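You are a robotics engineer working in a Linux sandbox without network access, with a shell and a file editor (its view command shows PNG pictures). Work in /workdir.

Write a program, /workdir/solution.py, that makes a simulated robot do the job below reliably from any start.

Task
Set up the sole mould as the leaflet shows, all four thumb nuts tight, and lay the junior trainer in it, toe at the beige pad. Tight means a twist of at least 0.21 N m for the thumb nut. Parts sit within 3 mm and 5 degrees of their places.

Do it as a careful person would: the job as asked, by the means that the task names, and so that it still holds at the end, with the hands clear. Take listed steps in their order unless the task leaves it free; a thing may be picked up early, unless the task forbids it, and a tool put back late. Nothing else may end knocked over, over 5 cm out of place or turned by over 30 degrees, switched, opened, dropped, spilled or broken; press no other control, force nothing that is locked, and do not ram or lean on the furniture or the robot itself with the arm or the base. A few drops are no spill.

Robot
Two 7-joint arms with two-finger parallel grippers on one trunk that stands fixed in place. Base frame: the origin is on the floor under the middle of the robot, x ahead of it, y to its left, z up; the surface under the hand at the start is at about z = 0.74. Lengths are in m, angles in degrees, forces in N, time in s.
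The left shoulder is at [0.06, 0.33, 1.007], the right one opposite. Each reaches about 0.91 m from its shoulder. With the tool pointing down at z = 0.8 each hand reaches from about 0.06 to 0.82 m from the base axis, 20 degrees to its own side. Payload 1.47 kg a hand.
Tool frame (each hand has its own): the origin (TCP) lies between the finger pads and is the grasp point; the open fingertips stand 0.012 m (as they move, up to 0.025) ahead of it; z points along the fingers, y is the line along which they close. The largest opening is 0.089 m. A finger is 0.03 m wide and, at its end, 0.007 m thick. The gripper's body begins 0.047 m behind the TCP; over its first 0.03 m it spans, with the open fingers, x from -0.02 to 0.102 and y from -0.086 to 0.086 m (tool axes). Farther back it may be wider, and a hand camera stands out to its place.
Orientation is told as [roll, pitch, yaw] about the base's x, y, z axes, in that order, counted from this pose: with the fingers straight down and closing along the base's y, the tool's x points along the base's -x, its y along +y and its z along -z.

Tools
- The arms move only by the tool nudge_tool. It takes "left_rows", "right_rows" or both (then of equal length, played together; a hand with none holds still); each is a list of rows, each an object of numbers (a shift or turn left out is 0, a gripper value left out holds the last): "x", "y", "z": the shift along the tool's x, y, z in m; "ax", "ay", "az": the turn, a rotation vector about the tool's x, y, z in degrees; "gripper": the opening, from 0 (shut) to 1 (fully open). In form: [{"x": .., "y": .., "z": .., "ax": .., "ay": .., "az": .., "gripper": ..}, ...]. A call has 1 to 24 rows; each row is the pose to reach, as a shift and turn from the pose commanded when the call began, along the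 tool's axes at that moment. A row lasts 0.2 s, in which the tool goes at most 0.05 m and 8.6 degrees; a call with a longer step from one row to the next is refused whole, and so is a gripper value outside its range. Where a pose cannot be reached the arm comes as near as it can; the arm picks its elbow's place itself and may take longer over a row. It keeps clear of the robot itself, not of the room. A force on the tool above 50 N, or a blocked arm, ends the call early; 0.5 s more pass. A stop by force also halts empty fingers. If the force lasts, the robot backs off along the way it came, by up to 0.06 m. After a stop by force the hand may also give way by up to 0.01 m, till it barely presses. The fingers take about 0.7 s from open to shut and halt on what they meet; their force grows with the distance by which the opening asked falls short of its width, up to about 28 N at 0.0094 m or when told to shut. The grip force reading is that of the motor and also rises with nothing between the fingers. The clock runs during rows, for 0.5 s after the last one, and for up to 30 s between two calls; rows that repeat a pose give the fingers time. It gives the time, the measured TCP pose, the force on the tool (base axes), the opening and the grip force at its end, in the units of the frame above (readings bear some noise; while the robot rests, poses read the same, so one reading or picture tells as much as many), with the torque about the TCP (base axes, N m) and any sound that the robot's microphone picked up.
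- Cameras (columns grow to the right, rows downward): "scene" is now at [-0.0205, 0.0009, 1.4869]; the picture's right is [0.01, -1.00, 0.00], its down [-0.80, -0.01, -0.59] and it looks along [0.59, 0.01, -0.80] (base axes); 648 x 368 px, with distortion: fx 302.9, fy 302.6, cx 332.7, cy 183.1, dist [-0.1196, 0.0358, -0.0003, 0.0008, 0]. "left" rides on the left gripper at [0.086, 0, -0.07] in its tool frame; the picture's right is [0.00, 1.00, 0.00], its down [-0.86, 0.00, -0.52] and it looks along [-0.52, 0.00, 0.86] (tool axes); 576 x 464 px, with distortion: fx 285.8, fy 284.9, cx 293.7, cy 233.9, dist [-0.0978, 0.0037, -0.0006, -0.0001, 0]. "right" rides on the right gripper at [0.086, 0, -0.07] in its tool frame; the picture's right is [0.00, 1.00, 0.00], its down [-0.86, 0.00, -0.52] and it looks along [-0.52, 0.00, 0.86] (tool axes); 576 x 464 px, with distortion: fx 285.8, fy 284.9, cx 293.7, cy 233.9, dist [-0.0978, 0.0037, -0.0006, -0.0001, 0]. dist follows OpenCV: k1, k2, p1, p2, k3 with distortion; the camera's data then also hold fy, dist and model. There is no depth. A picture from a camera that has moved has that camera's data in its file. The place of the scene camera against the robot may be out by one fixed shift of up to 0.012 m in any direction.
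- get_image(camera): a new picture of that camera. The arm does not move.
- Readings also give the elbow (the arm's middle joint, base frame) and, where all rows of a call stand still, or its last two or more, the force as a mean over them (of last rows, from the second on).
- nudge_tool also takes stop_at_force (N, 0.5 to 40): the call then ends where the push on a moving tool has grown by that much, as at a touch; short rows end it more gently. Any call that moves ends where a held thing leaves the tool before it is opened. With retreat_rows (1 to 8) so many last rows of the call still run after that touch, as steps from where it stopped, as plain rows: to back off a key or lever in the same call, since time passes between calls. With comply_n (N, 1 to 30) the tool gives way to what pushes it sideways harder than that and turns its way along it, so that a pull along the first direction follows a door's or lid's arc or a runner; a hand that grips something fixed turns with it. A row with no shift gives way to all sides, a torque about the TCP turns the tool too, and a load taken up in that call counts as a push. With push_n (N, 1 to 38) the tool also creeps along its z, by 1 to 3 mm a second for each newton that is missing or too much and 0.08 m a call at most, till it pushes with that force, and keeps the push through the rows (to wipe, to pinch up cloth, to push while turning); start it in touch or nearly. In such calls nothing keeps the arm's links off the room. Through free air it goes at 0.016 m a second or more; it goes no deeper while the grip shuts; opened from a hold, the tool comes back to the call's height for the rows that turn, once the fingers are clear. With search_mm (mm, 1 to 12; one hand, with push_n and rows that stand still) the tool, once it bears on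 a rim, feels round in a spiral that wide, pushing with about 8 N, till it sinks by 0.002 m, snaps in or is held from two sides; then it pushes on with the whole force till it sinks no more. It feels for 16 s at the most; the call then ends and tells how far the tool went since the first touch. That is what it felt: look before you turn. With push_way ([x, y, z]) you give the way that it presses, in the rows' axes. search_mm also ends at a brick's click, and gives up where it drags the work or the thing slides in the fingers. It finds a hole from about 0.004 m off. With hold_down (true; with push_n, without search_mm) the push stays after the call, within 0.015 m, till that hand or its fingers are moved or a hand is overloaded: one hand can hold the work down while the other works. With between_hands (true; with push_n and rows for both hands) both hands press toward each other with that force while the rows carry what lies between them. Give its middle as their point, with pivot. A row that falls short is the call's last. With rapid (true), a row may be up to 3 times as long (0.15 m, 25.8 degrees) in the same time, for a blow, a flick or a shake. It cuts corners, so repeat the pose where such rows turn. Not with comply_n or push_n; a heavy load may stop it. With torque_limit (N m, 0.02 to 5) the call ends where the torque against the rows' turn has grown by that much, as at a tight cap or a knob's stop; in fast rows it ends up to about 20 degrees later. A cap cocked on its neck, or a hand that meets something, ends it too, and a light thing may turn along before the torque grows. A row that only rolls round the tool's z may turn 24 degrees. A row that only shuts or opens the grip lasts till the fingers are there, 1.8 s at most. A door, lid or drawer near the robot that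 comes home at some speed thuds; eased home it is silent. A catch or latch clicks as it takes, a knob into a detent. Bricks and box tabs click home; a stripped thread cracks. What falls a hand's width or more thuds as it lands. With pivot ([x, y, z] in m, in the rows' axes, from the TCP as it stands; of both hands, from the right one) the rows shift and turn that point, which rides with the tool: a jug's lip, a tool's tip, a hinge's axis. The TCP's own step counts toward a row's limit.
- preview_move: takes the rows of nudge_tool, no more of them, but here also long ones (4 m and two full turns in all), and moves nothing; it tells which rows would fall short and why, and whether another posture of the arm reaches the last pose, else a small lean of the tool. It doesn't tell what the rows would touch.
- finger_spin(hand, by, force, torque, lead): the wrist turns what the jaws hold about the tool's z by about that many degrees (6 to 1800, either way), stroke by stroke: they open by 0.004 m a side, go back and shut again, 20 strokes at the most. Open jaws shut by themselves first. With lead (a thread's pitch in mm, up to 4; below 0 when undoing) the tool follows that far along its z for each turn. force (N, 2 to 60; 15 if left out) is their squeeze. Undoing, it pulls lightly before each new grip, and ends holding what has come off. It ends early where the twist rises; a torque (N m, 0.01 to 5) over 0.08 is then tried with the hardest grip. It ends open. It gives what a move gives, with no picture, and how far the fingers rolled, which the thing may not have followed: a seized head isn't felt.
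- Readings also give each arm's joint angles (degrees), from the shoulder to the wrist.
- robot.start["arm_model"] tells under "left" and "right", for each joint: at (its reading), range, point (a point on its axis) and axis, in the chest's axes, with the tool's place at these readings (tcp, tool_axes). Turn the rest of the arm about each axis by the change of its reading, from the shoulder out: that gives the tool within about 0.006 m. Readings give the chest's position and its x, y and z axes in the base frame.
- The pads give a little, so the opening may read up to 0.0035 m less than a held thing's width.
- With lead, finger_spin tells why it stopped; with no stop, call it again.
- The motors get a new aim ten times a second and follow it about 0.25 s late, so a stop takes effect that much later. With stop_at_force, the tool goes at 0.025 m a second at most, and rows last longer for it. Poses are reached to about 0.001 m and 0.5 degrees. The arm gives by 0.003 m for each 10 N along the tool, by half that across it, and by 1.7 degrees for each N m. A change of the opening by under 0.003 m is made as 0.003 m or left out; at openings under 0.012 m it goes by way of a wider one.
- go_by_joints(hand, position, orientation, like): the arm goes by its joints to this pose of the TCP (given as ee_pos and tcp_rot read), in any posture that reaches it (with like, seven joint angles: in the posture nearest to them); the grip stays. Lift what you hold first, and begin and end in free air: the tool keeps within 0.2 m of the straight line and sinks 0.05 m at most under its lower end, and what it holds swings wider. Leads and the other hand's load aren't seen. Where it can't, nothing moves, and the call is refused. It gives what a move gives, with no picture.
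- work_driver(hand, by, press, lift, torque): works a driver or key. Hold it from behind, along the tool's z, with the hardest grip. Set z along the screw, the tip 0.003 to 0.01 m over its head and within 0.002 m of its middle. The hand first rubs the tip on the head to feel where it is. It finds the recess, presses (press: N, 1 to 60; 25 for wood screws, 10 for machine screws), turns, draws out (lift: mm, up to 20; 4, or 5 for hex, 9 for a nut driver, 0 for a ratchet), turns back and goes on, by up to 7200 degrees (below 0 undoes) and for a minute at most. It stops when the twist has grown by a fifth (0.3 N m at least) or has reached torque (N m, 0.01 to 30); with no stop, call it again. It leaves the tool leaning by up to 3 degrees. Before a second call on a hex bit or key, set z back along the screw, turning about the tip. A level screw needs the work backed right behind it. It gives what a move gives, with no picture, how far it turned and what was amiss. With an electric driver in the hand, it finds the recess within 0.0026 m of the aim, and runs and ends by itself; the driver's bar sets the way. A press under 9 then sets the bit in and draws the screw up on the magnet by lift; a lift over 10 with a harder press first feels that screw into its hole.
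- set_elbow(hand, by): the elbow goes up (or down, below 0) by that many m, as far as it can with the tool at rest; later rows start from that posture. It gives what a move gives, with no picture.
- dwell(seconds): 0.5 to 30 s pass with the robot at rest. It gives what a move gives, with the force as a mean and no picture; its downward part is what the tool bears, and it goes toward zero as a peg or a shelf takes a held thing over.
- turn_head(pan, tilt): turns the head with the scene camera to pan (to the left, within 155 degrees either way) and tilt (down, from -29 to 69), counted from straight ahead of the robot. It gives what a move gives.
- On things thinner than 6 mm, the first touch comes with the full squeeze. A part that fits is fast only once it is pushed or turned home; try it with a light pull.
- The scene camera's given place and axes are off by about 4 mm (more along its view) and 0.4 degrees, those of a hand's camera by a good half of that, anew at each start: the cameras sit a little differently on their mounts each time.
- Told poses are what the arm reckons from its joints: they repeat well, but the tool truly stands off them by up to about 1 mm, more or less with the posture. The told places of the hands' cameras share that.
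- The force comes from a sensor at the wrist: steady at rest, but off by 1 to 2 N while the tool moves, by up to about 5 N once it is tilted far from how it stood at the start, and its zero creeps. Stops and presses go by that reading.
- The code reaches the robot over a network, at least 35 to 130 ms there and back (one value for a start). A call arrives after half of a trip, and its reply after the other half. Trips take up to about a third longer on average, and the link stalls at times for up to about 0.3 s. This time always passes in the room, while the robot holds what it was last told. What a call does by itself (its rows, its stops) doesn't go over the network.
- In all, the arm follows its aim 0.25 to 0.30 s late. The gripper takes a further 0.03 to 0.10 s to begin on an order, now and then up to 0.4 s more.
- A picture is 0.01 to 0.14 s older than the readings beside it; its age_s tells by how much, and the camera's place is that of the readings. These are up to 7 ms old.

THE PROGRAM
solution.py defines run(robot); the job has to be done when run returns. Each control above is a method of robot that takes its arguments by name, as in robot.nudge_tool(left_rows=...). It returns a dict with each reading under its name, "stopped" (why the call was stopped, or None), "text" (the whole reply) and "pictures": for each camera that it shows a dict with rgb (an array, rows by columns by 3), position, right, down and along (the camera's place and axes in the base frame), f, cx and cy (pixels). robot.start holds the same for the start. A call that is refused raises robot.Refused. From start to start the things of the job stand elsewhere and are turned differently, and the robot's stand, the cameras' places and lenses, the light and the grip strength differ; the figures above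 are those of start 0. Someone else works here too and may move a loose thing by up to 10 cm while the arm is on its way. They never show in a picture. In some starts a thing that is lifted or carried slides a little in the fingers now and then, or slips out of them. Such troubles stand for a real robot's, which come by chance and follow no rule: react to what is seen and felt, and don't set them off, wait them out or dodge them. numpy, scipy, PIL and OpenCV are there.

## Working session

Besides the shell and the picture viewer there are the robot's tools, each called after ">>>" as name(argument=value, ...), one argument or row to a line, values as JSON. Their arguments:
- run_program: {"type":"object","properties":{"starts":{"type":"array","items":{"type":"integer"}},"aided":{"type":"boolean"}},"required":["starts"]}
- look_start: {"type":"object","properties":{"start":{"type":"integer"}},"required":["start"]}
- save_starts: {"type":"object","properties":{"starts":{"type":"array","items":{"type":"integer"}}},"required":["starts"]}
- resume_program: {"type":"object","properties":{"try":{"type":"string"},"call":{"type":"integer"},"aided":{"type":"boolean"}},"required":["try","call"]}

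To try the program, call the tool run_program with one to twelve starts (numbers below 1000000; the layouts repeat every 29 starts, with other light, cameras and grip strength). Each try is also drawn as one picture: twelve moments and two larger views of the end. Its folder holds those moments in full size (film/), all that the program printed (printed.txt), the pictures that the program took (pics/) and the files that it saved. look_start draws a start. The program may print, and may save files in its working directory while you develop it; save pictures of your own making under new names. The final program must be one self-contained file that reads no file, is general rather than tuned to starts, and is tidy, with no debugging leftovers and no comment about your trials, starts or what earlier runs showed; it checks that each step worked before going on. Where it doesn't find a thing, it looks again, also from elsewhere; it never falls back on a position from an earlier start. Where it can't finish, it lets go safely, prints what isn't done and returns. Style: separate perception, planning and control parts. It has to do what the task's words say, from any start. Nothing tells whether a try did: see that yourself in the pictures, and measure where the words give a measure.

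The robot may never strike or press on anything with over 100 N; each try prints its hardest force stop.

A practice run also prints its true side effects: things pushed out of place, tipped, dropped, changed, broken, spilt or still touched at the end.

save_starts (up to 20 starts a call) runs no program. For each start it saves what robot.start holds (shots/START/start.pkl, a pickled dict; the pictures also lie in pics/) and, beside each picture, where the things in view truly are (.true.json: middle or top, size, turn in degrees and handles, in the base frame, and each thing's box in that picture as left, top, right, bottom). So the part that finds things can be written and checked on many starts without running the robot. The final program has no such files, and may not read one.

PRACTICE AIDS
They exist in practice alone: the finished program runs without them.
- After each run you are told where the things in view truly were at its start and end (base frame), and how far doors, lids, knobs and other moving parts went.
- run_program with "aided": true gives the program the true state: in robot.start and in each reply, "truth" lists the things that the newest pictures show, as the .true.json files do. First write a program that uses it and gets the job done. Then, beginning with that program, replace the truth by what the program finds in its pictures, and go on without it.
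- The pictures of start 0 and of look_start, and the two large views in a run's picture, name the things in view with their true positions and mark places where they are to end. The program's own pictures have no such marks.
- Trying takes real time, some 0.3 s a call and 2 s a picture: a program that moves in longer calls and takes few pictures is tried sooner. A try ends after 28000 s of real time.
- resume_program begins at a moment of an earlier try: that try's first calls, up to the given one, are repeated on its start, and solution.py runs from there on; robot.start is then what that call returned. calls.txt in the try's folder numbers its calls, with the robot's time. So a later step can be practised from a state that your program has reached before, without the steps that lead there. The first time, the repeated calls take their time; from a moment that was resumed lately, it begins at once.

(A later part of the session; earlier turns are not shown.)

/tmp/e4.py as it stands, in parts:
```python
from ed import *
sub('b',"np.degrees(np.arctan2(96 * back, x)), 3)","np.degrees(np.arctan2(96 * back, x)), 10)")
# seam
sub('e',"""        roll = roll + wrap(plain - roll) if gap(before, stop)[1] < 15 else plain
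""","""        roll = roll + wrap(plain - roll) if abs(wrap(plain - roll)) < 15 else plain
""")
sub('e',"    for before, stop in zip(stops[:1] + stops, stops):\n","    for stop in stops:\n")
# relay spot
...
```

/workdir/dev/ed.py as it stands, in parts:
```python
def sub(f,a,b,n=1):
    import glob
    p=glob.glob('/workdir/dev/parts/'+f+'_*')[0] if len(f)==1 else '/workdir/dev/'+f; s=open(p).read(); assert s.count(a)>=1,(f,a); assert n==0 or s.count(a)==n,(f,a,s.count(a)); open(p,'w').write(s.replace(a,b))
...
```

```bash
cd /workdir/dev; python3 - <<'E'
s=open('/tmp/e4.py').read()
s=s.replace('''sub('b',"np.degrees(np.arctan2(96 * back, x)), 3)","np.degrees(np.arctan2(96 * back, x)), 10)")\n''','')
s=s.replace('''sub('e',"""        roll = roll''','''sub('d',"""        roll = roll''').replace('''sub('e',"    for before, stop''','''sub('d',"    for before, stop''')
open('/tmp/e4.py','w').write(s)
E
cp -r parts parts_026pre; cp log.py log_pre.py; ./py /tmp/e4.py; python3 build.py; python3 mock.py; cat parts/a_geometry.py parts/b_models.py
```

```text
"""Set up the sole mould in the leaflet's order and lay the junior trainer in it.

The file has five parts: geometry, models of the things, perception, planning and control,
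followed by the job itself. Poses are 4 x 4 matrices in the robot's base frame, lengths are
in metres (millimetres in the drawings of the parts) and angles in degrees.
"""
import itertools
from collections import Counter
from contextlib import suppress
from copy import copy
from dataclasses import dataclass, field, replace
from functools import cache, cached_property

import cv2
import numpy as np
from scipy.interpolate import CubicSpline
from scipy.ndimage import maximum_filter1d
from scipy.spatial.transform import Rotation

# ======================================================================================
# Geometry
# ======================================================================================

MM = 0.001
UP = np.array([0.0, 0.0, 1.0])
TABLE_Z = 0.74
HANDS = ("left", "right")
HAND_DOWN = np.diag([-1.0, 1.0, -1.0])


def turn(vector):
    """Rotation matrix of a rotation vector in degrees."""
    return Rotation.from_rotvec(np.asarray(vector, float), degrees=True).as_matrix()


def turn_vector(matrix):
    return Rotation.from_matrix(matrix[..., :3, :3]).as_rotvec(degrees=True)


def make_pose(position=(0, 0, 0), rotation=np.eye(3)):
    pose = np.eye(4)
    pose[:3, :3], pose[:3, 3] = rotation, position
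    return pose


def flat_pose(x, y, z, yaw=0.0):
    return make_pose((x, y, z), turn(UP * yaw))


def inverse(pose):
    return make_pose(-pose[:3, :3].T @ pose[:3, 3], pose[:3, :3].T)


def apply(pose, points):
    return np.asarray(points) @ pose[:3, :3].T + pose[:3, 3]


def shifted(pose, shift):
    return make_pose(pose[:3, 3] + shift, pose[:3, :3])


def raised(pose, height):
    return shifted(pose, UP * height)


def yaw_of(pose):
    return np.degrees(np.arctan2(pose[1, 0], pose[0, 0]))


def tilt_of(pose):
    return np.degrees(np.arccos(np.clip(pose[2, 2], -1, 1)))


def slant_of(tool):
    """How far a tool leans about the line along which its fingers close."""
    return np.degrees(np.arctan2(tool[2, 0], -tool[2, 2]))


def wrap(angle):
    return (angle + 180) % 360 - 180


def unit(vector):
    return vector / np.maximum(np.linalg.norm(vector, axis=-1, keepdims=True), 1e-12)


def gap(first, second):
    """Distance and angle between two poses."""
    return (np.linalg.norm(first[:3, 3] - second[:3, 3]),
            np.linalg.norm(turn_vector(inverse(first) @ second)))


def blend(first, second, share):
    """The pose that lies this share of the way from the first to the second."""
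    step = inverse(first) @ second
    return first @ make_pose(step[:3, 3] * share, turn(turn_vector(step) * share))


def line(start, end, step, angle=5.0):
    """Poses on the straight way from start to end, no farther apart than the step and the angle."""
    count = int((np.array(gap(start, end)) / (step, angle)).max()) + 1
    return [blend(start, end, (k + 1) / count) for k in range(count)]


def at_height(points, z):
    return np.column_stack([points, np.full(len(points), z)])


def sample(image, pixels, interpolation=cv2.INTER_LINEAR):
    """The image's values at an array of (column, row) places; zero outside it."""
    flat = np.clip(pixels, -9, 9999).astype(np.float32).reshape(-1, 2)
    count = len(flat)
    grid = np.vstack([flat, np.zeros((512 - count % 512, 2), np.float32)]).reshape(-1, 512, 2)
    values = cv2.remap(image, grid, None, interpolation).reshape((-1,) + image.shape[2:])
    return values[:count].reshape(pixels.shape[:-1] + image.shape[2:])


# ======================================================================================
# Models: the parts, the mould and the gripper
# ======================================================================================


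def circle(x, y, radius):
    angle = np.linspace(0, 2 * np.pi, 24, endpoint=False)
    return np.column_stack([x + radius * np.cos(angle), y + radius * np.sin(angle)])


def rounded(corners, radius):
    """A polygon with its corners rounded off."""
    corners, points = np.asarray(corners, float), []
    for before, corner, after in zip(np.roll(corners, 1, 0), corners, np.roll(corners, -1, 0)):
        start, end = corner + unit(before - corner) * radius, corner + unit(after - corner) * radius
        if unit(corner - before) @ unit(after - corner) > 0.9:
            points.append(corner)
        else:
            points += [start, 0.3 * (start + end) + 0.4 * corner, end]
    return np.array(points)


def oblong(x, y, width, length, radius=0.5):
    return rounded(np.array([(-1, -1), (1, -1), (1, 1), (-1, 1)]) * (width / 2, length / 2) + (x, y), radius)


def mirrored(half):
    """The closed outline of a symmetric shape, from its half at positive x."""
    half = np.asarray(half, float)
    return np.vstack([half, half[half[:, 0] > 0][::-1] * (-1, 1)])


def quarter(radii):
    """A smooth quarter curve from +y to +x, given by its radii at even angles."""
    angle = np.linspace(0, np.pi / 2, 19)
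    radius = CubicSpline(np.linspace(0, np.pi / 2, len(radii)), radii)(angle)
    return np.column_stack([radius * np.sin(angle), radius * np.cos(angle)])


def horseshoe(bay, back_x, side_y, mouth_x):
    """Outline of an end pad or a clamp plate, with its back toward +y."""
    half = np.vstack([quarter(bay) - (0, 45), [(mouth_x, -51), (58, -51), (58, side_y), (back_x, 51)]])
    return rounded(mirrored(half), 2.8)


def sole_outline():
    side = [(29.7, -70), (29.5, -55), (29.7, -40), (30.3, -25), (31.9, -10), (33.9, 5), (35.2, 20),
            (36.1, 35), (36.3, 50), (36.1, 60)]
    heel = quarter([24.5, 24.8, 25.5, 26.6, 27.9, 29.0, 29.7]) * (1, -1) - (0, 85)
    toe = quarter([38.7, 39.9, 39.9, 38.7, 37.2, 35.8, 34.9, 34.3, 34.5, 35.1])[::-1] + (0, 70)
    return mirrored(np.vstack([heel, side, toe]))


def oval(y, half_width, half_length, power=2.85):
    ring = circle(0, 0, 1)
    ring = np.vstack([ring, ring @ turn(UP * 7.5)[:2, :2].T])
    ring = ring[np.argsort(np.arctan2(ring[:, 1], ring[:, 0]))]
    ring /= (np.abs(ring) ** power).sum(1, keepdims=True) ** (1 / power)
    return ring * (half_width, half_length) + (0, y)


def along_outline(outline, z, spacing, hole=False):
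    """Evenly spaced rows of (point, tangent) round an outline, material to the left, from mm into metres."""
    if (cv2.contourArea(outline.astype(np.float32), oriented=True) < 0) != hole:
        outline = outline[::-1]
    closed = np.vstack([outline, outline[:1]])
    length = np.r_[0, np.cumsum(np.linalg.norm(np.diff(closed, axis=0), axis=1))]
    count = max(10, int(length[-1] / spacing))
    where = (np.arange(count) + 0.5) * length[-1] / count

    def point(distance):
        return np.column_stack([np.interp(distance % length[-1], length, closed[:, k]) for k in (0, 1)])

    tangent = unit(point(where + 0.6) - point(where - 0.6))
    return np.hstack([at_height(point(where), z) * MM, at_height(tangent, 0)])


def inside_outline(outline, holes, spacing, margin):
    """Grid points (mm) that lie at least the margin inside the outline and outside the holes."""
    def depth(polygon, point):
        return cv2.pointPolygonTest(polygon.astype(np.float32), point, True)

    xs, ys = (np.arange(-count, count + 1) * spacing for count in np.abs(outline).max(0) // spacing)
    return np.array([point for point in itertools.product(xs.tolist(), ys.tolist())
                     if depth(outline, point) >= margin and all(depth(h, point) <= -margin for h in holes)])


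@dataclass(frozen=True)
class Site:
    """Where the fingers may take a thing, in mm: they close on (x, y) along the heading."""
    x: float
    y: float
    heading: float
    span: float             # the material between them is no wider than this
    low: float              # their tips stay this far above the thing's underside
    handicap: float = 0.0
    least_lean: float = 0.0     # a lean smaller than this gives no sound hold


FAR = 50.0      # distances beyond this many mm are not told apart


@dataclass(eq=False)
class Shape:
    """A kind of thing, drawn in mm with the origin under its middle and +y toward the mould's toe."""
    name: str
    colour: str
    height: float
    outline: np.ndarray                         # of the top face
    holes: list = field(default_factory=list)
    marks: list = field(default_factory=list)   # further visible outlines, as (outline, z)
    bulk: list = None                           # what it fills, as (outline, top), if not a prism
    symmetry: int = 1                           # turns that leave it alike; 0 for a round thing
    sites: list = field(default_factory=list)
    soft: bool = False                          # squashes in the grip
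    tilts: bool = False                         # may rest askew on the rails
    swings: bool = False                        # hangs freely between the pads, so only balance keeps it level
    give: float = 1.0                           # the fingertips may bear this much on what is under it
    slack: float = 6.0                          # the fingers open by this much to be free of it
    leeway: float = 0.45                        # how far its edges may be from the drawing
    trial_turns: tuple = (0,)                   # fine marks need a fit from several turns
    righted: "Shape" = None                     # what a quarter turn makes of a thing that has fallen over
    righted_axes: tuple = None                  # the directions that are then +y and up

    def __post_init__(self):
        self.top = self.height * MM
        self.bulk = self.bulk or [(self.outline, self.height)]
        self.radius = np.linalg.norm(self.outline, axis=1).max() * MM
        self.extent = max(np.linalg.norm(outline, axis=1).max() for outline, _ in self.bulk) * MM
        spacing = np.clip(self.radius / MM / 22, 1.5, 5.0)
        rims = [along_outline(self.outline, self.height, spacing)]
        rims += [along_outline(hole, self.height, spacing * 0.6, hole=True) for hole in self.holes]
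        self.rim_count = len(rims[0])
        self.edges = np.vstack(rims + [along_outline(mark, z, spacing * 0.6) for mark, z in self.marks])
        self.foot = along_outline(self.bulk[0][0], 0, spacing)
        self.face = at_height(inside_outline(self.outline, self.holes, 1.8 * spacing, 2.0), self.height) * MM
        self.hull = np.vstack([self.foot[:, :3], self.face * (1, 1, 0), self.edges[:, :3]])
        self.middle = UP * max(top for _, top in self.bulk) / 2 * MM
        self.kind = self.righted.kind if self.righted else self

    @property
    def righting(self):
        """The frame of the righted shape in this one's."""
        ahead, up = self.righted_axes
        return make_pose(self.middle, np.column_stack([np.cross(ahead, up), ahead, up])) @ make_pose(-self.righted.middle)

    def alike(self, pose):
        """All poses in which the thing looks as it does in this one."""
        count = self.symmetry or 24
        return [pose @ flat_pose(0, 0, 0, 360 * k / count) for k in range(count)]

    def turned(self, pose, yaw):
        """The pose, turned about the middle of the top face."""
        middle = make_pose(self.face.mean(0))
        return pose @ middle @ flat_pose(0, 0, 0, yaw) @ inverse(middle)

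    def edges_from(self, eye, aloft=False):
        """The edges for an eye in its own frame; a small thing in the air shows its lower rim too."""
        if not aloft or self.extent > 0.03:
            return self.edges.copy()
        facing = (unit(eye - self.foot[:, :3]) * np.cross(self.foot[:, 3:], UP)).sum(1)
        return np.vstack([self.edges, self.foot[facing > 0.25]])

    @cached_property
    def nearness(self):
        """For each top of the bulk, a map in mm of how much nearer than FAR its outlines are."""
        half, maps = int(self.extent / MM + FAR), {}
        for outline, top in self.bulk:
            outside = maps.setdefault(top, np.ones((2 * half + 1, 2 * half + 1), np.uint8))
            rims = [np.round((rim + half) * 16).astype(np.int32) for rim in [outline] + self.holes]
            cv2.fillPoly(outside, rims, 0, shift=4)
        return {top: np.maximum(FAR - cv2.distanceTransform(outside, cv2.DIST_L2, 5), 0)
                for top, outside in maps.items()}

    def room(self, points):
        """How far (mm) points in its own frame are from it; room above it counts threefold."""
        local, room = points / MM, np.full(points.shape[:-1], FAR)
        for top, nearness in self.nearness.items():
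            beside = FAR - sample(nearness, local[..., :2] + len(nearness) // 2)
            room = np.minimum(room, np.maximum(beside, 3 * (local[..., 2] - top)))
        return room


class Lasted(Shape):
    """A shoe, known by the pale last in it: where the last's side is in view, the collar bounds it."""

    def edges_from(self, eye, aloft=False):
        edges = self.edges.copy()
        rim = edges[:self.rim_count]
        side = (0.6 * np.cross(rim[:, 3:], UP) - 7 * UP) * MM
        facing = ((eye - rim[:, :3]) * np.cross(side, rim[:, 3:])).sum(1) > 0
        rim[facing, :3] += side[facing]
        return edges


class Rolled(Shape):
    """A nut on its side, with its head toward +y: its contours depend on where the eye is."""

    def __post_init__(self):
        super().__post_init__()
        head = along_outline(oblong(0, (9 + NUT_NECK) / 2, 2 * NUT_RADIUS, 9 - NUT_NECK), self.height, 1.5)
        self.edges, head = self.arched(self.edges), self.arched(head)
        underside = head[head[:, 1] > 0.0089] * (1, 1, -1, 1, 1, -1) + (0, 0, 2 * self.top, 0, 0, 0)
        self.head_on = np.resize(np.vstack([head, underside]), self.edges.shape)

    @staticmethod
    def arched(edges):
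        """Flat edges, with those across the axis bent up into half circles."""
        x, y, z, dx, dy, _ = edges.T
        radius = np.where(y > NUT_NECK * MM - 1e-4, NUT_RADIUS, HUB_RADIUS) * MM
        rise = np.sqrt(np.maximum(radius ** 2 - x ** 2, 0)) * (np.abs(dx) > 0.5)
        tangent = unit(np.column_stack([dx * rise, dy * (rise == 0), -dx * x * (rise > 0)]))
        return np.column_stack([x, y, z + rise, tangent])

    def edges_from(self, eye, aloft=False):
        middle, sight = UP * self.top, unit(eye - UP * self.top)
        edges = self.head_on if sight[1] > 0.5 else self.edges      # the head may hide the hub
        toward = turn((0, np.degrees(np.arctan2(sight[0], sight[2])), 0))
        return np.hstack([(edges[:, :3] - middle) @ toward.T + middle, edges[:, 3:] @ toward.T])


def horseshoe_sites(back, back_x, low, least_lean=0):
    """From the bay to the middle of the back, or to one of its corners."""
    corners = [(x * 0.7, 22.2, np.degrees(np.arctan2(96 * back, x)), 10) for x in (-back_x, back_x)]
    return [Site(x, back * y, heading, 75, low, handicap, least_lean) for x, y, heading, handicap in [(0, 20, 90, 0)] + corners]


NUT_RADIUS, HUB_RADIUS, NUT_NECK = 13.75, 8.5, -3.0
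HEEL_BAY = np.array([41.0, 41.05, 41.1, 41.15, 41.1, 40.8, 40.1, 39.1, 38.0, 37.4])
TOE_BAY = np.array([40.6, 41.6, 42.05, 41.7, 41.0, 40.3, 39.9, 39.9, 40.5, 41.7])
HEEL_HOLES = [circle(x, -27, 4.8) for x in (-30, 30)]
TOE_HOLES = [circle(x, 25, 4.8) for x in (-37, 37)]
KEYHOLE = mirrored([(0, -41.3), (3.6, -40.3), (6.3, -37.6), (7.2, -34), (6.3, -30.4), (4, -28), (4, -12)])
TRAINER_SOLE = mirrored([(0, -114), (18, -110), (31, -95), (33, -70), (33, -25), (39, 15), (41, 50),
                         (36, 80), (22, 104), (0, 114)])
EYELETS = [(-15.6, 21.7), (-17.5, 23), (-19.9, 23.9), (-22.2, 25), (-24.2, 25.5)]
TRAINER_MARKS = ([(circle(1, -71.8, 7.4), 101)]
                 + [(oblong(x, 12.3 * k - 8.7, 3.8, 10.2), 82 - 6 * k) for k, pair in enumerate(EYELETS) for x in pair]
                 + [(np.array([(x - 2.1, 46), (x + 2.1, 46), (tip, 68)]), 54) for x, tip in ((-19.9, -21.5), (20.6, 20))])

SOLE_PAD = Shape("sole pad", "brown", 10, sole_outline(), [circle(0, y, 3.6) for y in (-75, 50)],
                 sites=[Site(0, -42, 0, 80, 1.5), Site(0, -15, 0, 80, 1.5, 1), Site(0, 45, 0, 80, 1.5, 2)],
                 soft=True)
BLOCK = Shape("wall block", "steel", 24, oblong(0, 0, 22, 34, 2), [circle(0, 0, 3.4)], symmetry=2,
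              sites=[Site(0, 0, 0, 40, 12), Site(0, 0, 90, 40, 12, 1),
                     Site(0, 9, 0, 40, 12, 12), Site(7, 0, 90, 40, 12, 14)])
COVER = Shape("slotted cover", "steel", 9, oblong(0, 0, 30, 172, 3),
              [circle(0, -75, 3.6), circle(0, 75, 3.6), oblong(0, 0, 13.8, 119.8, 5)], symmetry=2,
              sites=([Site(0, y, 0, 40, 1.5, abs(y) / 12) for y in (0, -20, 20, -40, 40)] + [Site(0, 65, 0, 40, 1.5, 25)]
                     + [Site(11, y, 0, 16, 1.5, 26 + abs(y) / 12) for y in (0, -35, 35)]))      # a finger in the slot
SIDE_PAD = Shape("yellow side pad", "yellow", 50, oblong(0, 0, 18, 132, 4),
                 [circle(0, y, 3.6) for y in (-45, 45)], symmetry=2, soft=True,
                 sites=[Site(0, y, 0, 40, 35, abs(y) / 15) for y in (0, -20, 20, -40, 40)])
TOE_PAD = Shape("beige toe pad", "beige", 42, horseshoe(TOE_BAY, 47.3, 33, 42.7), TOE_HOLES,
                sites=horseshoe_sites(1, 47.3, 24), soft=True)
HEEL_PAD = Shape("grey heel pad", "grey", 42, horseshoe(HEEL_BAY, 40, 21, 37.4) * (1, -1), HEEL_HOLES,
                 sites=horseshoe_sites(-1, 40, 24), soft=True)
TOE_PLATE = Shape("toe clamp plate", "steel", 6, horseshoe(TOE_BAY + 2, 47.3, 33, 44.7),
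                  TOE_HOLES + [oblong(0, 26, 8.8, 28, 4.3)], sites=horseshoe_sites(1, 47.3, -1.2, 20), tilts=True, give=3)
HEEL_PLATE = Shape("heel clamp plate", "steel", 6, horseshoe(HEEL_BAY + 2, 40, 21, 39.4) * (1, -1),
                   HEEL_HOLES + [KEYHOLE], sites=horseshoe_sites(-1, 40, -1.2, 20), tilts=True, give=3)
NUT = Shape("thumb nut", "brass", 18, circle(0, 0, NUT_RADIUS), [circle(0, 0, 4.15)], symmetry=0,
            sites=[Site(0, 0, 0, 40, 4)])
TRAINER = Lasted("junior trainer", "last", 100.3, oval(-57.8, 17.3, 37.4) + (0.6, 0), marks=TRAINER_MARKS,
                 bulk=[(TRAINER_SOLE, 52), (oval(-25, 29, 85), 72), (oval(-52, 23, 50) + (1.5, 0), 101)],
                 sites=[Site(0, y, 0, 60, 55, k / 4, 90) for k, y in enumerate((-21.5, -20.5, -22.5, -19.5, -24))],
                 soft=True, swings=True, slack=20, leeway=0.8, trial_turns=(0, 2, -2, 4, -4))
LEAFLET_SLOPE = 54.0

X, Y, Z = np.eye(3)
BLOCK_ON_SIDE = Shape("wall block on its side", "steel", 22, oblong(0, 0, 24, 34), symmetry=2,
                      sites=[Site(0, 0, 90, 40, 2), Site(0, 0, 90, 40, 10, 1), Site(0, 0, 0, 40, 10),
                             Site(0, 11, 0, 40, 12, 12), Site(8, 0, 90, 40, 12, 14)],
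                      righted=BLOCK, righted_axes=(Y, X))
BLOCK_ON_END = Shape("wall block on its end", "steel", 34, oblong(0, 0, 22, 24), symmetry=2,
                     sites=[Site(0, 0, 0, 40, 8), Site(0, 0, 0, 40, 20, 1), Site(0, 0, 90, 40, 20),
                            Site(0, 8, 0, 40, 24, 12), Site(7, 0, 90, 40, 24, 12)],
                     righted=BLOCK, righted_axes=(Z, Y))
PAD_ON_END = Shape("yellow side pad on its end", "yellow", 132, oblong(0, 0, 18, 50), symmetry=2, soft=True,
                   sites=[Site(0, 5, 0, 40, 100)], slack=10, righted=SIDE_PAD, righted_axes=(Z, Y))
PAD_ON_SIDE = Shape("yellow side pad on its side", "yellow", 18, oblong(0, 0, 50, 130), symmetry=2, soft=True,
                    sites=[Site(0, y, 0, 60, low, y / 20 + low - 2) for y in (0, 20, 40) for low in (2, 9)],
                    slack=10, leeway=1.2, righted=PAD_ON_END, righted_axes=(X, Y))
NUT_ON_SIDE = Rolled("thumb nut on its side", "brass", NUT_RADIUS,
                     mirrored([(NUT_RADIUS, 9), (NUT_RADIUS, NUT_NECK), (HUB_RADIUS, NUT_NECK), (HUB_RADIUS, -9)]),
                     bulk=[(oblong(0, 0, 2 * NUT_RADIUS, 18), 2 * NUT_RADIUS)],
                     sites=[Site(0, 3, 0, 40, 1.5), Site(0, 3, 0, 40, 7, 1)], righted=NUT, righted_axes=(Z, Y))
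NUT_ON_HEAD = Shape("thumb nut upside down", "brass", 12, NUT.outline, symmetry=0, bulk=NUT.bulk,
                    marks=[(NUT.holes[0], 18), (circle(0, 0, HUB_RADIUS), 18)], sites=[Site(0, 0, 0, 40, 1)],
                    give=3, righted=NUT_ON_SIDE, righted_axes=(-Z, Y))
FALLEN_OVER = [BLOCK_ON_SIDE, BLOCK_ON_END, PAD_ON_SIDE, PAD_ON_END, NUT_ON_SIDE, NUT_ON_HEAD]

MOULD_FLOOR = 18
RACK_TOP = 28
STUDS = [(-37, 146), (37, 146), (-30, -148), (30, -148)]
PINS = ([(0, 50, 25.5), (0, -75, 25.5)]
        + [(x, y, 33.5) for x in (-54, 54) for y in (-45, 45)]
        + [(x, y, 52.5) for x in (-81, 81) for y in (-75, 75)])
STUD_TOP = 80.5
RACKS = [oblong(x, 0, 32.2, 130.4) for x in (-81, 81)]
POCKETS = [(x, y) for x in (-81, 81) for y in (42, 0, -42)]
BOLTS = [circle(x, y, 9.4) for x in (-88, 88) for y in (-162, 162)]
MOULD = Shape("mould base", "dark", 16.5, oblong(0, 0, 209.7, 359.7),
              marks=([(rack, 26.5) for rack in RACKS] + [(bolt, 19.1) for bolt in BOLTS]
                     + [(oblong(x, y, 23.8, 36), 26.5) for x, y in POCKETS]
                     + [(circle(x, y, 1.8), z) for x, y, z in PINS]
                     + [(circle(x, y, 2.9), STUD_TOP) for x, y in STUDS]),
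              bulk=([(oblong(0, 0, 210, 360), MOULD_FLOOR)] + [(rack, RACK_TOP) for rack in RACKS]
                    + [(bolt, 25) for bolt in BOLTS] + [(circle(x, y, 3), z) for x, y, z in PINS]
                    + [(circle(x, y, 4), STUD_TOP) for x, y in STUDS]))

NUT_DOWN = 65           # a tight nut's underside
THREAD_START = 73       # where a nut rests before it is turned
THREAD_PITCH = 1.25 * MM


@dataclass(eq=False)
class Seat:
    """Where a thing belongs in the mould's frame, and how far above that its guides begin."""
    shape: Shape
    pose: np.ndarray
    entry: float = 0.0


def seats(shape, places, z, guide_top):
    return [Seat(shape, flat_pose(x * MM, y * MM, z * MM), (guide_top - z) * MM) for x, y in places]


MOULD_STEPS = [
    seats(SOLE_PAD, [(0, 0)], MOULD_FLOOR, 26),
    seats(BLOCK, POCKETS, MOULD_FLOOR, RACK_TOP),
    seats(COVER, [(-81, 0), (81, 0)], 42, 53),
    seats(SIDE_PAD, [(-54, 0), (54, 0)], MOULD_FLOOR, 34),
    seats(TOE_PAD, [(0, 121)], MOULD_FLOOR, STUD_TOP), seats(HEEL_PAD, [(0, -121)], MOULD_FLOOR, STUD_TOP),
    seats(TOE_PLATE, [(0, 121)], 60, STUD_TOP), seats(HEEL_PLATE, [(0, -121)], 59.5, STUD_TOP),
]
NUT_SEATS = seats(NUT, STUDS, THREAD_START, STUD_TOP)
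TRAINER_SEATS = seats(TRAINER, [(0, 0)], 28, 68)
STOCK = {SOLE_PAD: 1, SIDE_PAD: 2, NUT: 4, TRAINER: 1, TOE_PAD: 1, HEEL_PAD: 1,
         TOE_PLATE: 1, HEEL_PLATE: 1, COVER: 2, BLOCK: 6}

FULL_OPENING = 0.0887
CAMERA_PLACE = np.array([0.086, 0.0, -0.07])
CAMERA_PITCH = 31.0


def fingertip(opening):
    """How far the fingertips stand ahead of the TCP; they swing forward as they close."""
    return np.interp(opening / MM, [0, 8, 22, 36, 53.3, 70.7, 88.7],
                     [24.6, 25.2, 25.3, 24.7, 22.5, 18.5, 12.5]) * MM


def finger_boxes(opening):
    """Both fingers and their links as (low corner, high corner) in the tool frame."""
    inner, tip = opening / MM / 2, fingertip(opening) / MM
    boxes = np.array([[(-15, inner, tip - 18), (15, inner + 7, tip)],
                      [(-15, inner, tip - 39), (15, inner + 12, tip - 18)],
                      [(-16, inner - 2, tip - 56), (16, inner + 16, tip - 38)],
                      [(-14, inner, -60), (14, inner + 30, tip - 52)],
                      [(-14, inner + 25, -80), (14, 53.5 + 0.75 * inner, tip - 62)]]) * MM
    return np.vstack([boxes, np.sort(boxes * (1, -1, 1), axis=1)])


BODY_BOXES = np.array([[(-20, -55, -77), (38, 55, -50)],
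                       [(-42, -60, -160), (42, 60, -72)],
                       [(62, -25, -120), (102, 25, -47)],
                       [(-55, -55, -290), (55, 55, -160)]]) * MM


@cache
def skin(opening_mm):
    """Points all over the fingers at this opening, or over the gripper's body if it is None."""
    boxes, spacing = (BODY_BOXES, 9 * MM) if opening_mm is None else (finger_boxes(opening_mm * MM), 4 * MM)
    points = []
    for low, high in boxes:
        grid = np.stack(np.meshgrid(*(np.linspace(a, b, int((b - a) / spacing) + 2) for a, b in zip(low, high))), -1)
        points.append(grid[((grid == low) | (grid == high)).any(-1)])
    return np.vstack(points)


def gripper_points(opening):
    return np.vstack([skin(round(min(opening, FULL_OPENING) / MM)), skin(None)])
```

```bash
cd /workdir/dev; cat parts/c_perception.py | head -330
```

```text
# ======================================================================================
# Perception
# ======================================================================================

# Colours as ranges of (warmth, greenness, brightness): log ratios against the table's colour.
COLOURS = {
    "brown": ((0.95, 1.8), (-0.5, -0.17), (-1.6, -0.2)),
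    "steel": ((0.25, 0.66), (-0.07, 0.07), (-0.5, 1.0)),
    "grey": ((0.24, 0.5), (-0.1, 0.04), (-0.55, 0.3)),
    "beige": ((0.58, 0.95), (-0.03, 0.13), (-0.15, 0.8)),
    "yellow": ((1.1, 3.2), (0.22, 1.2), (0.02, 0.8)),
    "brass": ((0.8, 3.2), (0.12, 1.2), (-0.55, 0.8)),
    "last": ((0.3, 0.72), (0.04, 0.2), (-0.05, 0.9)),
    "shaded last": ((0.3, 0.72), (0.04, 0.22), (-1.0, 0.9)),
    "dark": ((0.17, 0.6), (-0.14, 0.05), (-1.7, -0.25)),
    "wood": ((0.62, 1.2), (-0.11, 0.04), (-0.7, 0.15)),
    "paper": ((0.25, 0.62), (-0.08, 0.08), (-0.05, 1.0)),
    "table": ((-0.2, 0.15), (-0.08, 0.08), (-0.8, 0.4)),
}
GLOSSY = ("steel", "brass", "last", "shaded last", "beige", "paper")


class View:
    """One picture of a hand camera, with the camera's pose and what the gripper hides."""

    def __init__(self, picture, opening, mount=np.eye(4), table_colour=None):
        axes = np.column_stack([picture[name] for name in ("right", "down", "along")])
        self.told = make_pose(picture["position"], Rotation.from_matrix(axes).as_matrix())
        self.pose = self.told @ mount
        self.focal = np.array([picture["f"], picture.get("fy", picture["f"])])
        self.centre = np.array([picture["cx"], picture["cy"]])
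        self.distortion = np.array(picture.get("dist", np.zeros(5)), float)
        self.image = cv2.GaussianBlur(np.asarray(picture["rgb"], np.float32), (0, 0), 0.6)
        self.grain = np.median(np.linalg.norm(np.diff(self.image[::4], axis=1), axis=2))
        self.free = self._not_gripper(opening)
        self.table_colour = self._table_colour() if table_colour is None else table_colour
        red, green, blue = cv2.split(np.log((cv2.GaussianBlur(self.image, (0, 0), 0.6) + 1) / self.table_colour))
        self.tone = np.dstack([red - blue, green - (red + blue) / 2, green])
        self.masks = {}

    def _not_gripper(self, opening):
        lens = make_pose(CAMERA_PLACE, turn((0, -CAMERA_PITCH, 0)) @ turn((0, 0, 90)))
        hidden = np.zeros(self.image.shape[:2], np.uint8)
        for box in finger_boxes(opening):
            corners = apply(inverse(lens), list(itertools.product(*box.T)))
            corners[:, 2] = np.maximum(corners[:, 2], np.linalg.norm(corners[:, :2], axis=1) / 1.55)
            cv2.fillConvexPoly(hidden, cv2.convexHull(self._pixels(corners).round().astype(np.int32)), 1)
        hidden[int(self.centre[1] + 0.665 * self.focal[1]):] = 1
        hidden[0] = hidden[:, 0] = hidden[:, -1] = 1
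        return 1 - cv2.dilate(hidden, np.ones((11, 11), np.uint8))

    def _table_colour(self):
        red, green, blue = cv2.split(self.image + 1)
        table = (self.free > 0) & (blue > 1.15 * red) & (blue < 1.8 * red) & (blue > 1.03 * green) & (green > 60)
        return np.median(self.image[table if table.sum() > 500 else self.free > 0] + 1, axis=0)

    def _pixels(self, local):
        depth = np.maximum(local[..., 2], 1e-4)
        x, y = local[..., 0] / depth, local[..., 1] / depth
        k1, k2, p1, p2, k3 = self.distortion
        r2 = x * x + y * y
        gain = 1 + r2 * (k1 + r2 * (k2 + r2 * k3))
        bent = np.stack([x * gain + 2 * p1 * x * y + p2 * (r2 + 2 * x * x),
                         y * gain + p1 * (r2 + 2 * y * y) + 2 * p2 * x * y], -1)
        return np.where((r2 < 2.6)[..., None], bent * self.focal + self.centre, -99.0)

    def project(self, points):
        return self._pixels((points - self.pose[:3, 3]) @ self.pose[:3, :3])

    def shows(self, points):
        return sample(self.free, self.project(points), cv2.INTER_NEAREST) > 0

    def mask(self, colour):
        if colour not in self.masks:
            inside = cv2.inRange(self.tone, *np.array(COLOURS[colour]).T.copy())
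            if colour in GLOSSY:
                inside |= cv2.inRange(self.image, (225, 225, 225), (256, 256, 256))
            self.masks[colour] = (inside & self.free).astype(np.float32)
        return self.masks[colour]

    def share(self, colour, points):
        """The share of the points in view that have this colour."""
        return sample(self.mask(colour), self.project(points)).sum() / max(self.shows(points).sum(), 1)

    def match_edges(self, points, tangents, reach):
        """For each model point, the picture's edge across it: (found, normal, offset in pixels)."""
        pixels = self.project(points)
        along = unit(self.project(points + 1e-4 * tangents) - pixels)
        normal = along[:, ::-1] * (1, -1)
        steps = np.arange(-reach - 1, reach + 1.01, 0.25)
        across = pixels[:, None] + normal[:, None] * steps[:, None]
        profile = sum(sample(self.image, across + k * along[:, None], cv2.INTER_CUBIC) for k in (-1, 0, 1)) / 3
        slope = np.linalg.norm(profile[:, 4:] - profile[:, :-4], axis=2)
        before, here, after, steps = slope[:, :-2], slope[:, 1:-1], slope[:, 2:], steps[3:-3]
        merit = np.minimum(here, 25) * np.exp(-0.85 * (steps / reach) ** 2) * ((here >= before) & (here > after))
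        best = np.arange(len(points)), merit.argmax(1)
        bend = np.minimum(before[best] - 2 * here[best] + after[best], -1e-6)
        offset = steps[best[1]] + np.clip(0.125 * (before[best] - after[best]) / bend, -0.25, 0.25)
        return self.shows(points) & (merit[best] > 0) & (here[best] > 1.5 + 2.3 * self.grain), normal, offset

    def edge_equations(self, edges, pose, reach):
        """Which model points are matched, where they are, how their offsets follow them, offsets and weights."""
        points = apply(pose, edges[:, :3])
        found, normal, offset = self.match_edges(points, edges[:, 3:] @ pose[:3, :3].T, reach)
        points, normal, offset = points[found], normal[found], offset[found]
        pixels = self.project(points)
        slopes = np.column_stack([((self.project(points + step) - pixels) * normal).sum(1) / 1e-5
                                  for step in np.eye(3) * 1e-5])
        weight = (np.abs(slopes).max(1, initial=0) < 1e5) / np.sqrt(1 + (4 * offset / reach) ** 2) / (0.6 * reach)
        return found, points, slopes, offset, weight


@dataclass(eq=False)
class Sighting:
    """A thing, its pose, and how well the pictures bear that out."""
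    shape: Shape
    pose: np.ndarray
    support: float = 0.0      # share of its visible edges that the picture has
    shown: float = 0.0        # share of its edges that is in view
    warp: tuple = (0, 0)

    @property
    def place(self):
        return self.pose[:3, 3]

    @property
    def amiss(self):
        """Whether it has fallen over or lies on something."""
        return bool(self.shape.righted) or self.place[2] > TABLE_Z + (0.025 if self.shape.tilts else 0.015)

    def room(self, points):
        return self.shape.room(apply(inverse(self.pose), points))


def motion_rows(points, slopes, frame):
    """How edge offsets follow a shift (mm) and turn (degrees) of the points in the given frame."""
    local, slopes = apply(inverse(frame), points), slopes @ frame[:3, :3]
    return np.hstack([slopes * MM, np.cross(local, slopes) * np.radians(1)])


def motion_pose(motion):
    return make_pose(motion[:3] * MM, turn(motion[3:]))


@dataclass
class Hold:
    """The pose of the pads on a held thing, and by how many per cent they squash it."""
    pads: np.ndarray
    squash: float


def seen_edges(shape, pose, view, warp=(0, 0), pads=None):
    """The shape's edges for this view, and how they move with each part of the warp.

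    The warp's first part (mm) swells the outlines, as bevels and glare do; its second (per cent)
    squashes the thing toward the middle between the pads, whose pose is given in its own frame.
    """
    edges = shape.edges_from(apply(inverse(pose), view.pose[:3, 3]), aloft=pads is not None)
    fields = np.zeros((2, len(edges), 3))
    if shape is not MOULD:
        fields[0] = np.cross(edges[:, 3:], UP) * MM
    if pads is not None and shape.soft:
        fields[1] = -0.01 * np.outer((edges[:, :3] - pads[:3, 3]) @ pads[:3, 1], pads[:3, 1])
    edges[:, :3] += np.tensordot(warp, fields, 1)
    return edges, fields


def fit_edges(shape, pose, views, spread, start, reaches, hold):
    frame = pose @ make_pose(UP * shape.top) if hold is None else hold.pads
    local, spread = inverse(frame) @ pose, np.r_[spread, 0.25, 2.0]
    pads = None if hold is None else inverse(local)
    likely = np.r_[np.zeros(7), hold.squash if hold else 0.0]
    motion = likely + np.r_[start, 0, 0]
    for reach in reaches:
        moved = frame @ motion_pose(motion[:6])
        pose = moved @ local
        rows, targets = [np.diag(1 / spread)], [(likely - motion) / spread]
        for view in views:
            edges, fields = seen_edges(shape, pose, view, motion[6:], pads)
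            found, points, slopes, offset, weight = view.edge_equations(edges, pose, reach)
            warping = (fields[:, found] * (slopes @ pose[:3, :3])).sum(2).T
            moving = motion_rows(points, slopes, make_pose(moved[:3, 3], frame[:3, :3]))
            rows.append(np.hstack([moving, warping]) * weight[:, None])
            targets.append(offset * weight)
        motion += np.linalg.lstsq(np.vstack(rows), np.concatenate(targets), rcond=None)[0]
        motion[6] = np.clip(motion[6], -0.5, 0.3)
    return judge(shape, frame @ motion_pose(motion[:6]) @ local, views, motion[6:], pads)


def fit_pose(shape, pose, views, spread, start=np.zeros(6), reaches=(5, 4, 3, 2, 1.5, 1.5), hold=None):
    """Moves a pose until the shape's edges lie on those of the pictures.

    The spread says how far it may go (mm, then degrees) along and about its own axes, or for a
    held thing those of the pads.
    """
    return best_fit(fit_edges(shape, shape.turned(pose, yaw), views, spread, start, reaches, hold)
                    for yaw in shape.trial_turns)


def judge(shape, pose, views, warp=(0, 0), pads=None):
    """How well the edges of the pictures bear out the shape at this pose."""
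    rim = np.arange(len(shape.edges)) < shape.rim_count
    hits, seen, shown = np.zeros(len(rim)), np.zeros(len(rim)), 0.0
    for view in views:
        edges = seen_edges(shape, pose, view, warp, pads)[0][:len(rim)]
        points = apply(pose, edges[:, :3])
        found, _, offset = view.match_edges(points, edges[:, 3:] @ pose[:3, :3].T, 2.5)
        leeway = np.maximum(0.8, shape.leeway * MM * view.focal[0] / np.linalg.norm(points - view.pose[:3, 3], axis=1))
        hits += found & (np.abs(offset) < leeway)
        seen += view.shows(points)
        shown = max(shown, view.shows(points).mean())
    support = hits[rim].sum() / max(seen[rim].sum(), 1)
    if seen[~rim].sum() >= 5:
        support = 0.6 * support + 0.4 * hits[~rim].sum() / seen[~rim].sum()
    return Sighting(shape, pose, support, shown, warp)


def level_grid(low, high, cell, z):
    xs, ys = (np.arange(low[k], high[k], cell) for k in (0, 1))
    return np.dstack(np.meshgrid(xs, ys) + (np.full((len(ys), len(xs)), z),))


class Overhead:
    """A picture redrawn as seen from above on a level plane, as colour and edge-direction layers."""

    def __init__(self, view, colour, z, low, high, cell):
        self.low, self.cell = np.asarray(low, float), cell
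        counts = np.ceil((np.asarray(high) - low) / cell).astype(int)
        corner = self.low - cell / 4
        pixels = view.project(level_grid(corner, corner + (counts - 0.25) * cell, cell / 2, z))
        image = cv2.GaussianBlur(sample(view.image, pixels), (0, 0), 0.8)
        free = sample(view.free, pixels, cv2.INTER_NEAREST).astype(np.float32)
        dx, dy = (cv2.Sobel(image, cv2.CV_32F, *order) / 8 for order in ((1, 0), (0, 1)))
        strength = (dx * dx + dy * dy).sum(2) + 40
        inner = cv2.erode(free, np.ones((7, 7), np.uint8))
        layers = np.dstack([sample(view.mask(colour), pixels) + 0.25 * (1 - free),
                            inner * (dx * dx - dy * dy).sum(2) / strength,
                            inner * (2 * dx * dy).sum(2) / strength])
        self.layers = cv2.GaussianBlur(cv2.resize(layers, tuple(counts), interpolation=cv2.INTER_AREA), (0, 0), 0.7)

    def template(self, shape, yaw):
        half = int(shape.radius / self.cell) + 4
        rotation = turn(UP * yaw)[:2, :2]
        face = np.zeros((2 * half + 1, 2 * half + 1), np.uint8)
        cv2.fillPoly(face, [np.round((rim @ rotation.T * MM / self.cell + half) * 16).astype(np.int32)
                            for rim in [shape.outline] + shape.holes], 1, shift=4)
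        around = cv2.dilate(face, np.ones((5, 5), np.uint8)) - face
        template = np.zeros(face.shape + (3,), np.float32)
        template[..., 0] = face / face.sum() - 0.7 * around / around.sum()
        edges = shape.edges[np.abs(shape.edges[:, 2] - shape.top) < 0.011]
        columns, rows = np.round(edges[:, :2] @ rotation.T / self.cell + half).astype(int).T
        angle = 2 * (np.arctan2(edges[:, 4], edges[:, 3]) + np.radians(yaw + 90))
        np.add.at(template[..., 1], (rows, columns), np.cos(angle) / len(edges))
        np.add.at(template[..., 2], (rows, columns), np.sin(angle) / len(edges))
        return template

    def best_places(self, shape, count):
        """The best matches of the shape's top face, as (score, x, y, yaw)."""
        span = 360 / shape.symmetry if shape.symmetry else 1
        yaws = np.linspace(0, span, int(span / np.degrees(2.2 * self.cell / shape.radius)) + 1, endpoint=False)
        score, angle = np.full(self.layers.shape[:2], -1.0, np.float32), np.zeros(self.layers.shape[:2])
        for yaw in yaws:
            template = self.template(shape, yaw)
            padded = cv2.copyMakeBorder(self.layers, *[len(template) // 2] * 4, cv2.BORDER_CONSTANT)
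            match = cv2.matchTemplate(padded, template, cv2.TM_CCORR)
            angle[match > score] = yaw
            score = np.maximum(score, match)
        places = []
        while len(places) < count and score.max() > 0.65:
            row, column = np.unravel_index(score.argmax(), score.shape)
            places.append((score.max(), *(self.low + np.array([column, row]) * self.cell), angle[row, column]))
            cv2.circle(score, (int(column), int(row)), int(0.014 / self.cell), -1.0, -1)
        return places


ON_TABLE = (20, 20, 0.4, 0.3, 0.3, 20)
ON_RAILS = (20, 20, 12, 12, 12, 20)
ASKEW = (8, 8, 8, 8, 8, 8)
FLOORS = (0.004, 0.021, 0.037, 0.053, 0.069)      # above the table; a thing may fall on the mould or on other parts
FAIR_SUPPORT = 0.55
GOOD_SUPPORT = 0.7
SURE_SUPPORT = 0.9
WIDE_REACHES = (9, 7, 5, 4, 3, 2, 1.5, 1.5)


def best_fit(fits):
    """The first of the fits that is sure, or else the best of them."""
    tried = []
    for fit in fits:
        tried.append(fit)
        if fit.support > SURE_SUPPORT:
            break
    return max(tried, key=lambda fit: fit.support)


def settle(shape, pose, views):
    """Fits a thing that lies about at this pose; a shoe is tried both ways round, a plate askew as well."""
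    if isinstance(shape, Lasted):
        return best_fit(fit_pose(shape, shape.turned(pose, way + yaw), views, ON_TABLE, reaches=WIDE_REACHES)
                        for yaw in (0, 8, -8) for way in (0, 180))
    if not shape.tilts:
        return fit_pose(shape, pose, views, ON_TABLE)
    starts = [(0, 0, 0, 0, 0, 0), (0, 0, -12, 0, 0, 0)]
    starts += [(0, 0, 0, x, y, 0) for x, y in ((9, 0), (-9, 0), (0, 9), (0, -9))]
    eye, middle = views[0].pose[:3, 3], apply(pose, UP * shape.top)
    sightings = []
    for start in starts:
        along_ray = (middle - eye) / (middle - eye)[2] * start[2]
        start = np.r_[along_ray @ pose[:3, :3], start[3:]]
        sightings.append(fit_pose(shape, pose, views, ON_RAILS, start=start, reaches=WIDE_REACHES))
    return max(sightings, key=lambda sighting: sighting.support)


def patches(shape, view, floor, near, within, known):
    """Boxes round patches of the shape's colour, at the level of its top, that no known thing accounts for."""
    cell = 0.004
    grid = level_grid(near - within - shape.radius, near + within + shape.radius, cell, floor + shape.top)
    coloured = sample(view.mask(shape.colour), view.project(grid)) > 0.5
    for thing in known:
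        coloured[coloured] = thing.room(grid[coloured] - UP * (shape.top + 0.012 * shape.tilts)) > 0
    labels = cv2.connectedComponents(cv2.dilate(coloured.astype(np.uint8), np.ones((3, 3), np.uint8)))[1]
    least = 0.3 * cv2.contourArea(shape.outline.astype(np.float32)) * (MM / cell) ** 2
    margin = 0.012 + np.linalg.norm(shape.face[:, :2].mean(0))
    for label in np.nonzero(np.bincount(labels[coloured]) > least)[0]:
        places = grid[coloured & (labels == label), :2]
        yield places.min(0) - margin, places.max(0) + margin


def likely_poses(shape, view, count, near, within, floor, known):
    """Level poses on the floor, or for a plate on rails, in which the shape matches the picture best."""
```

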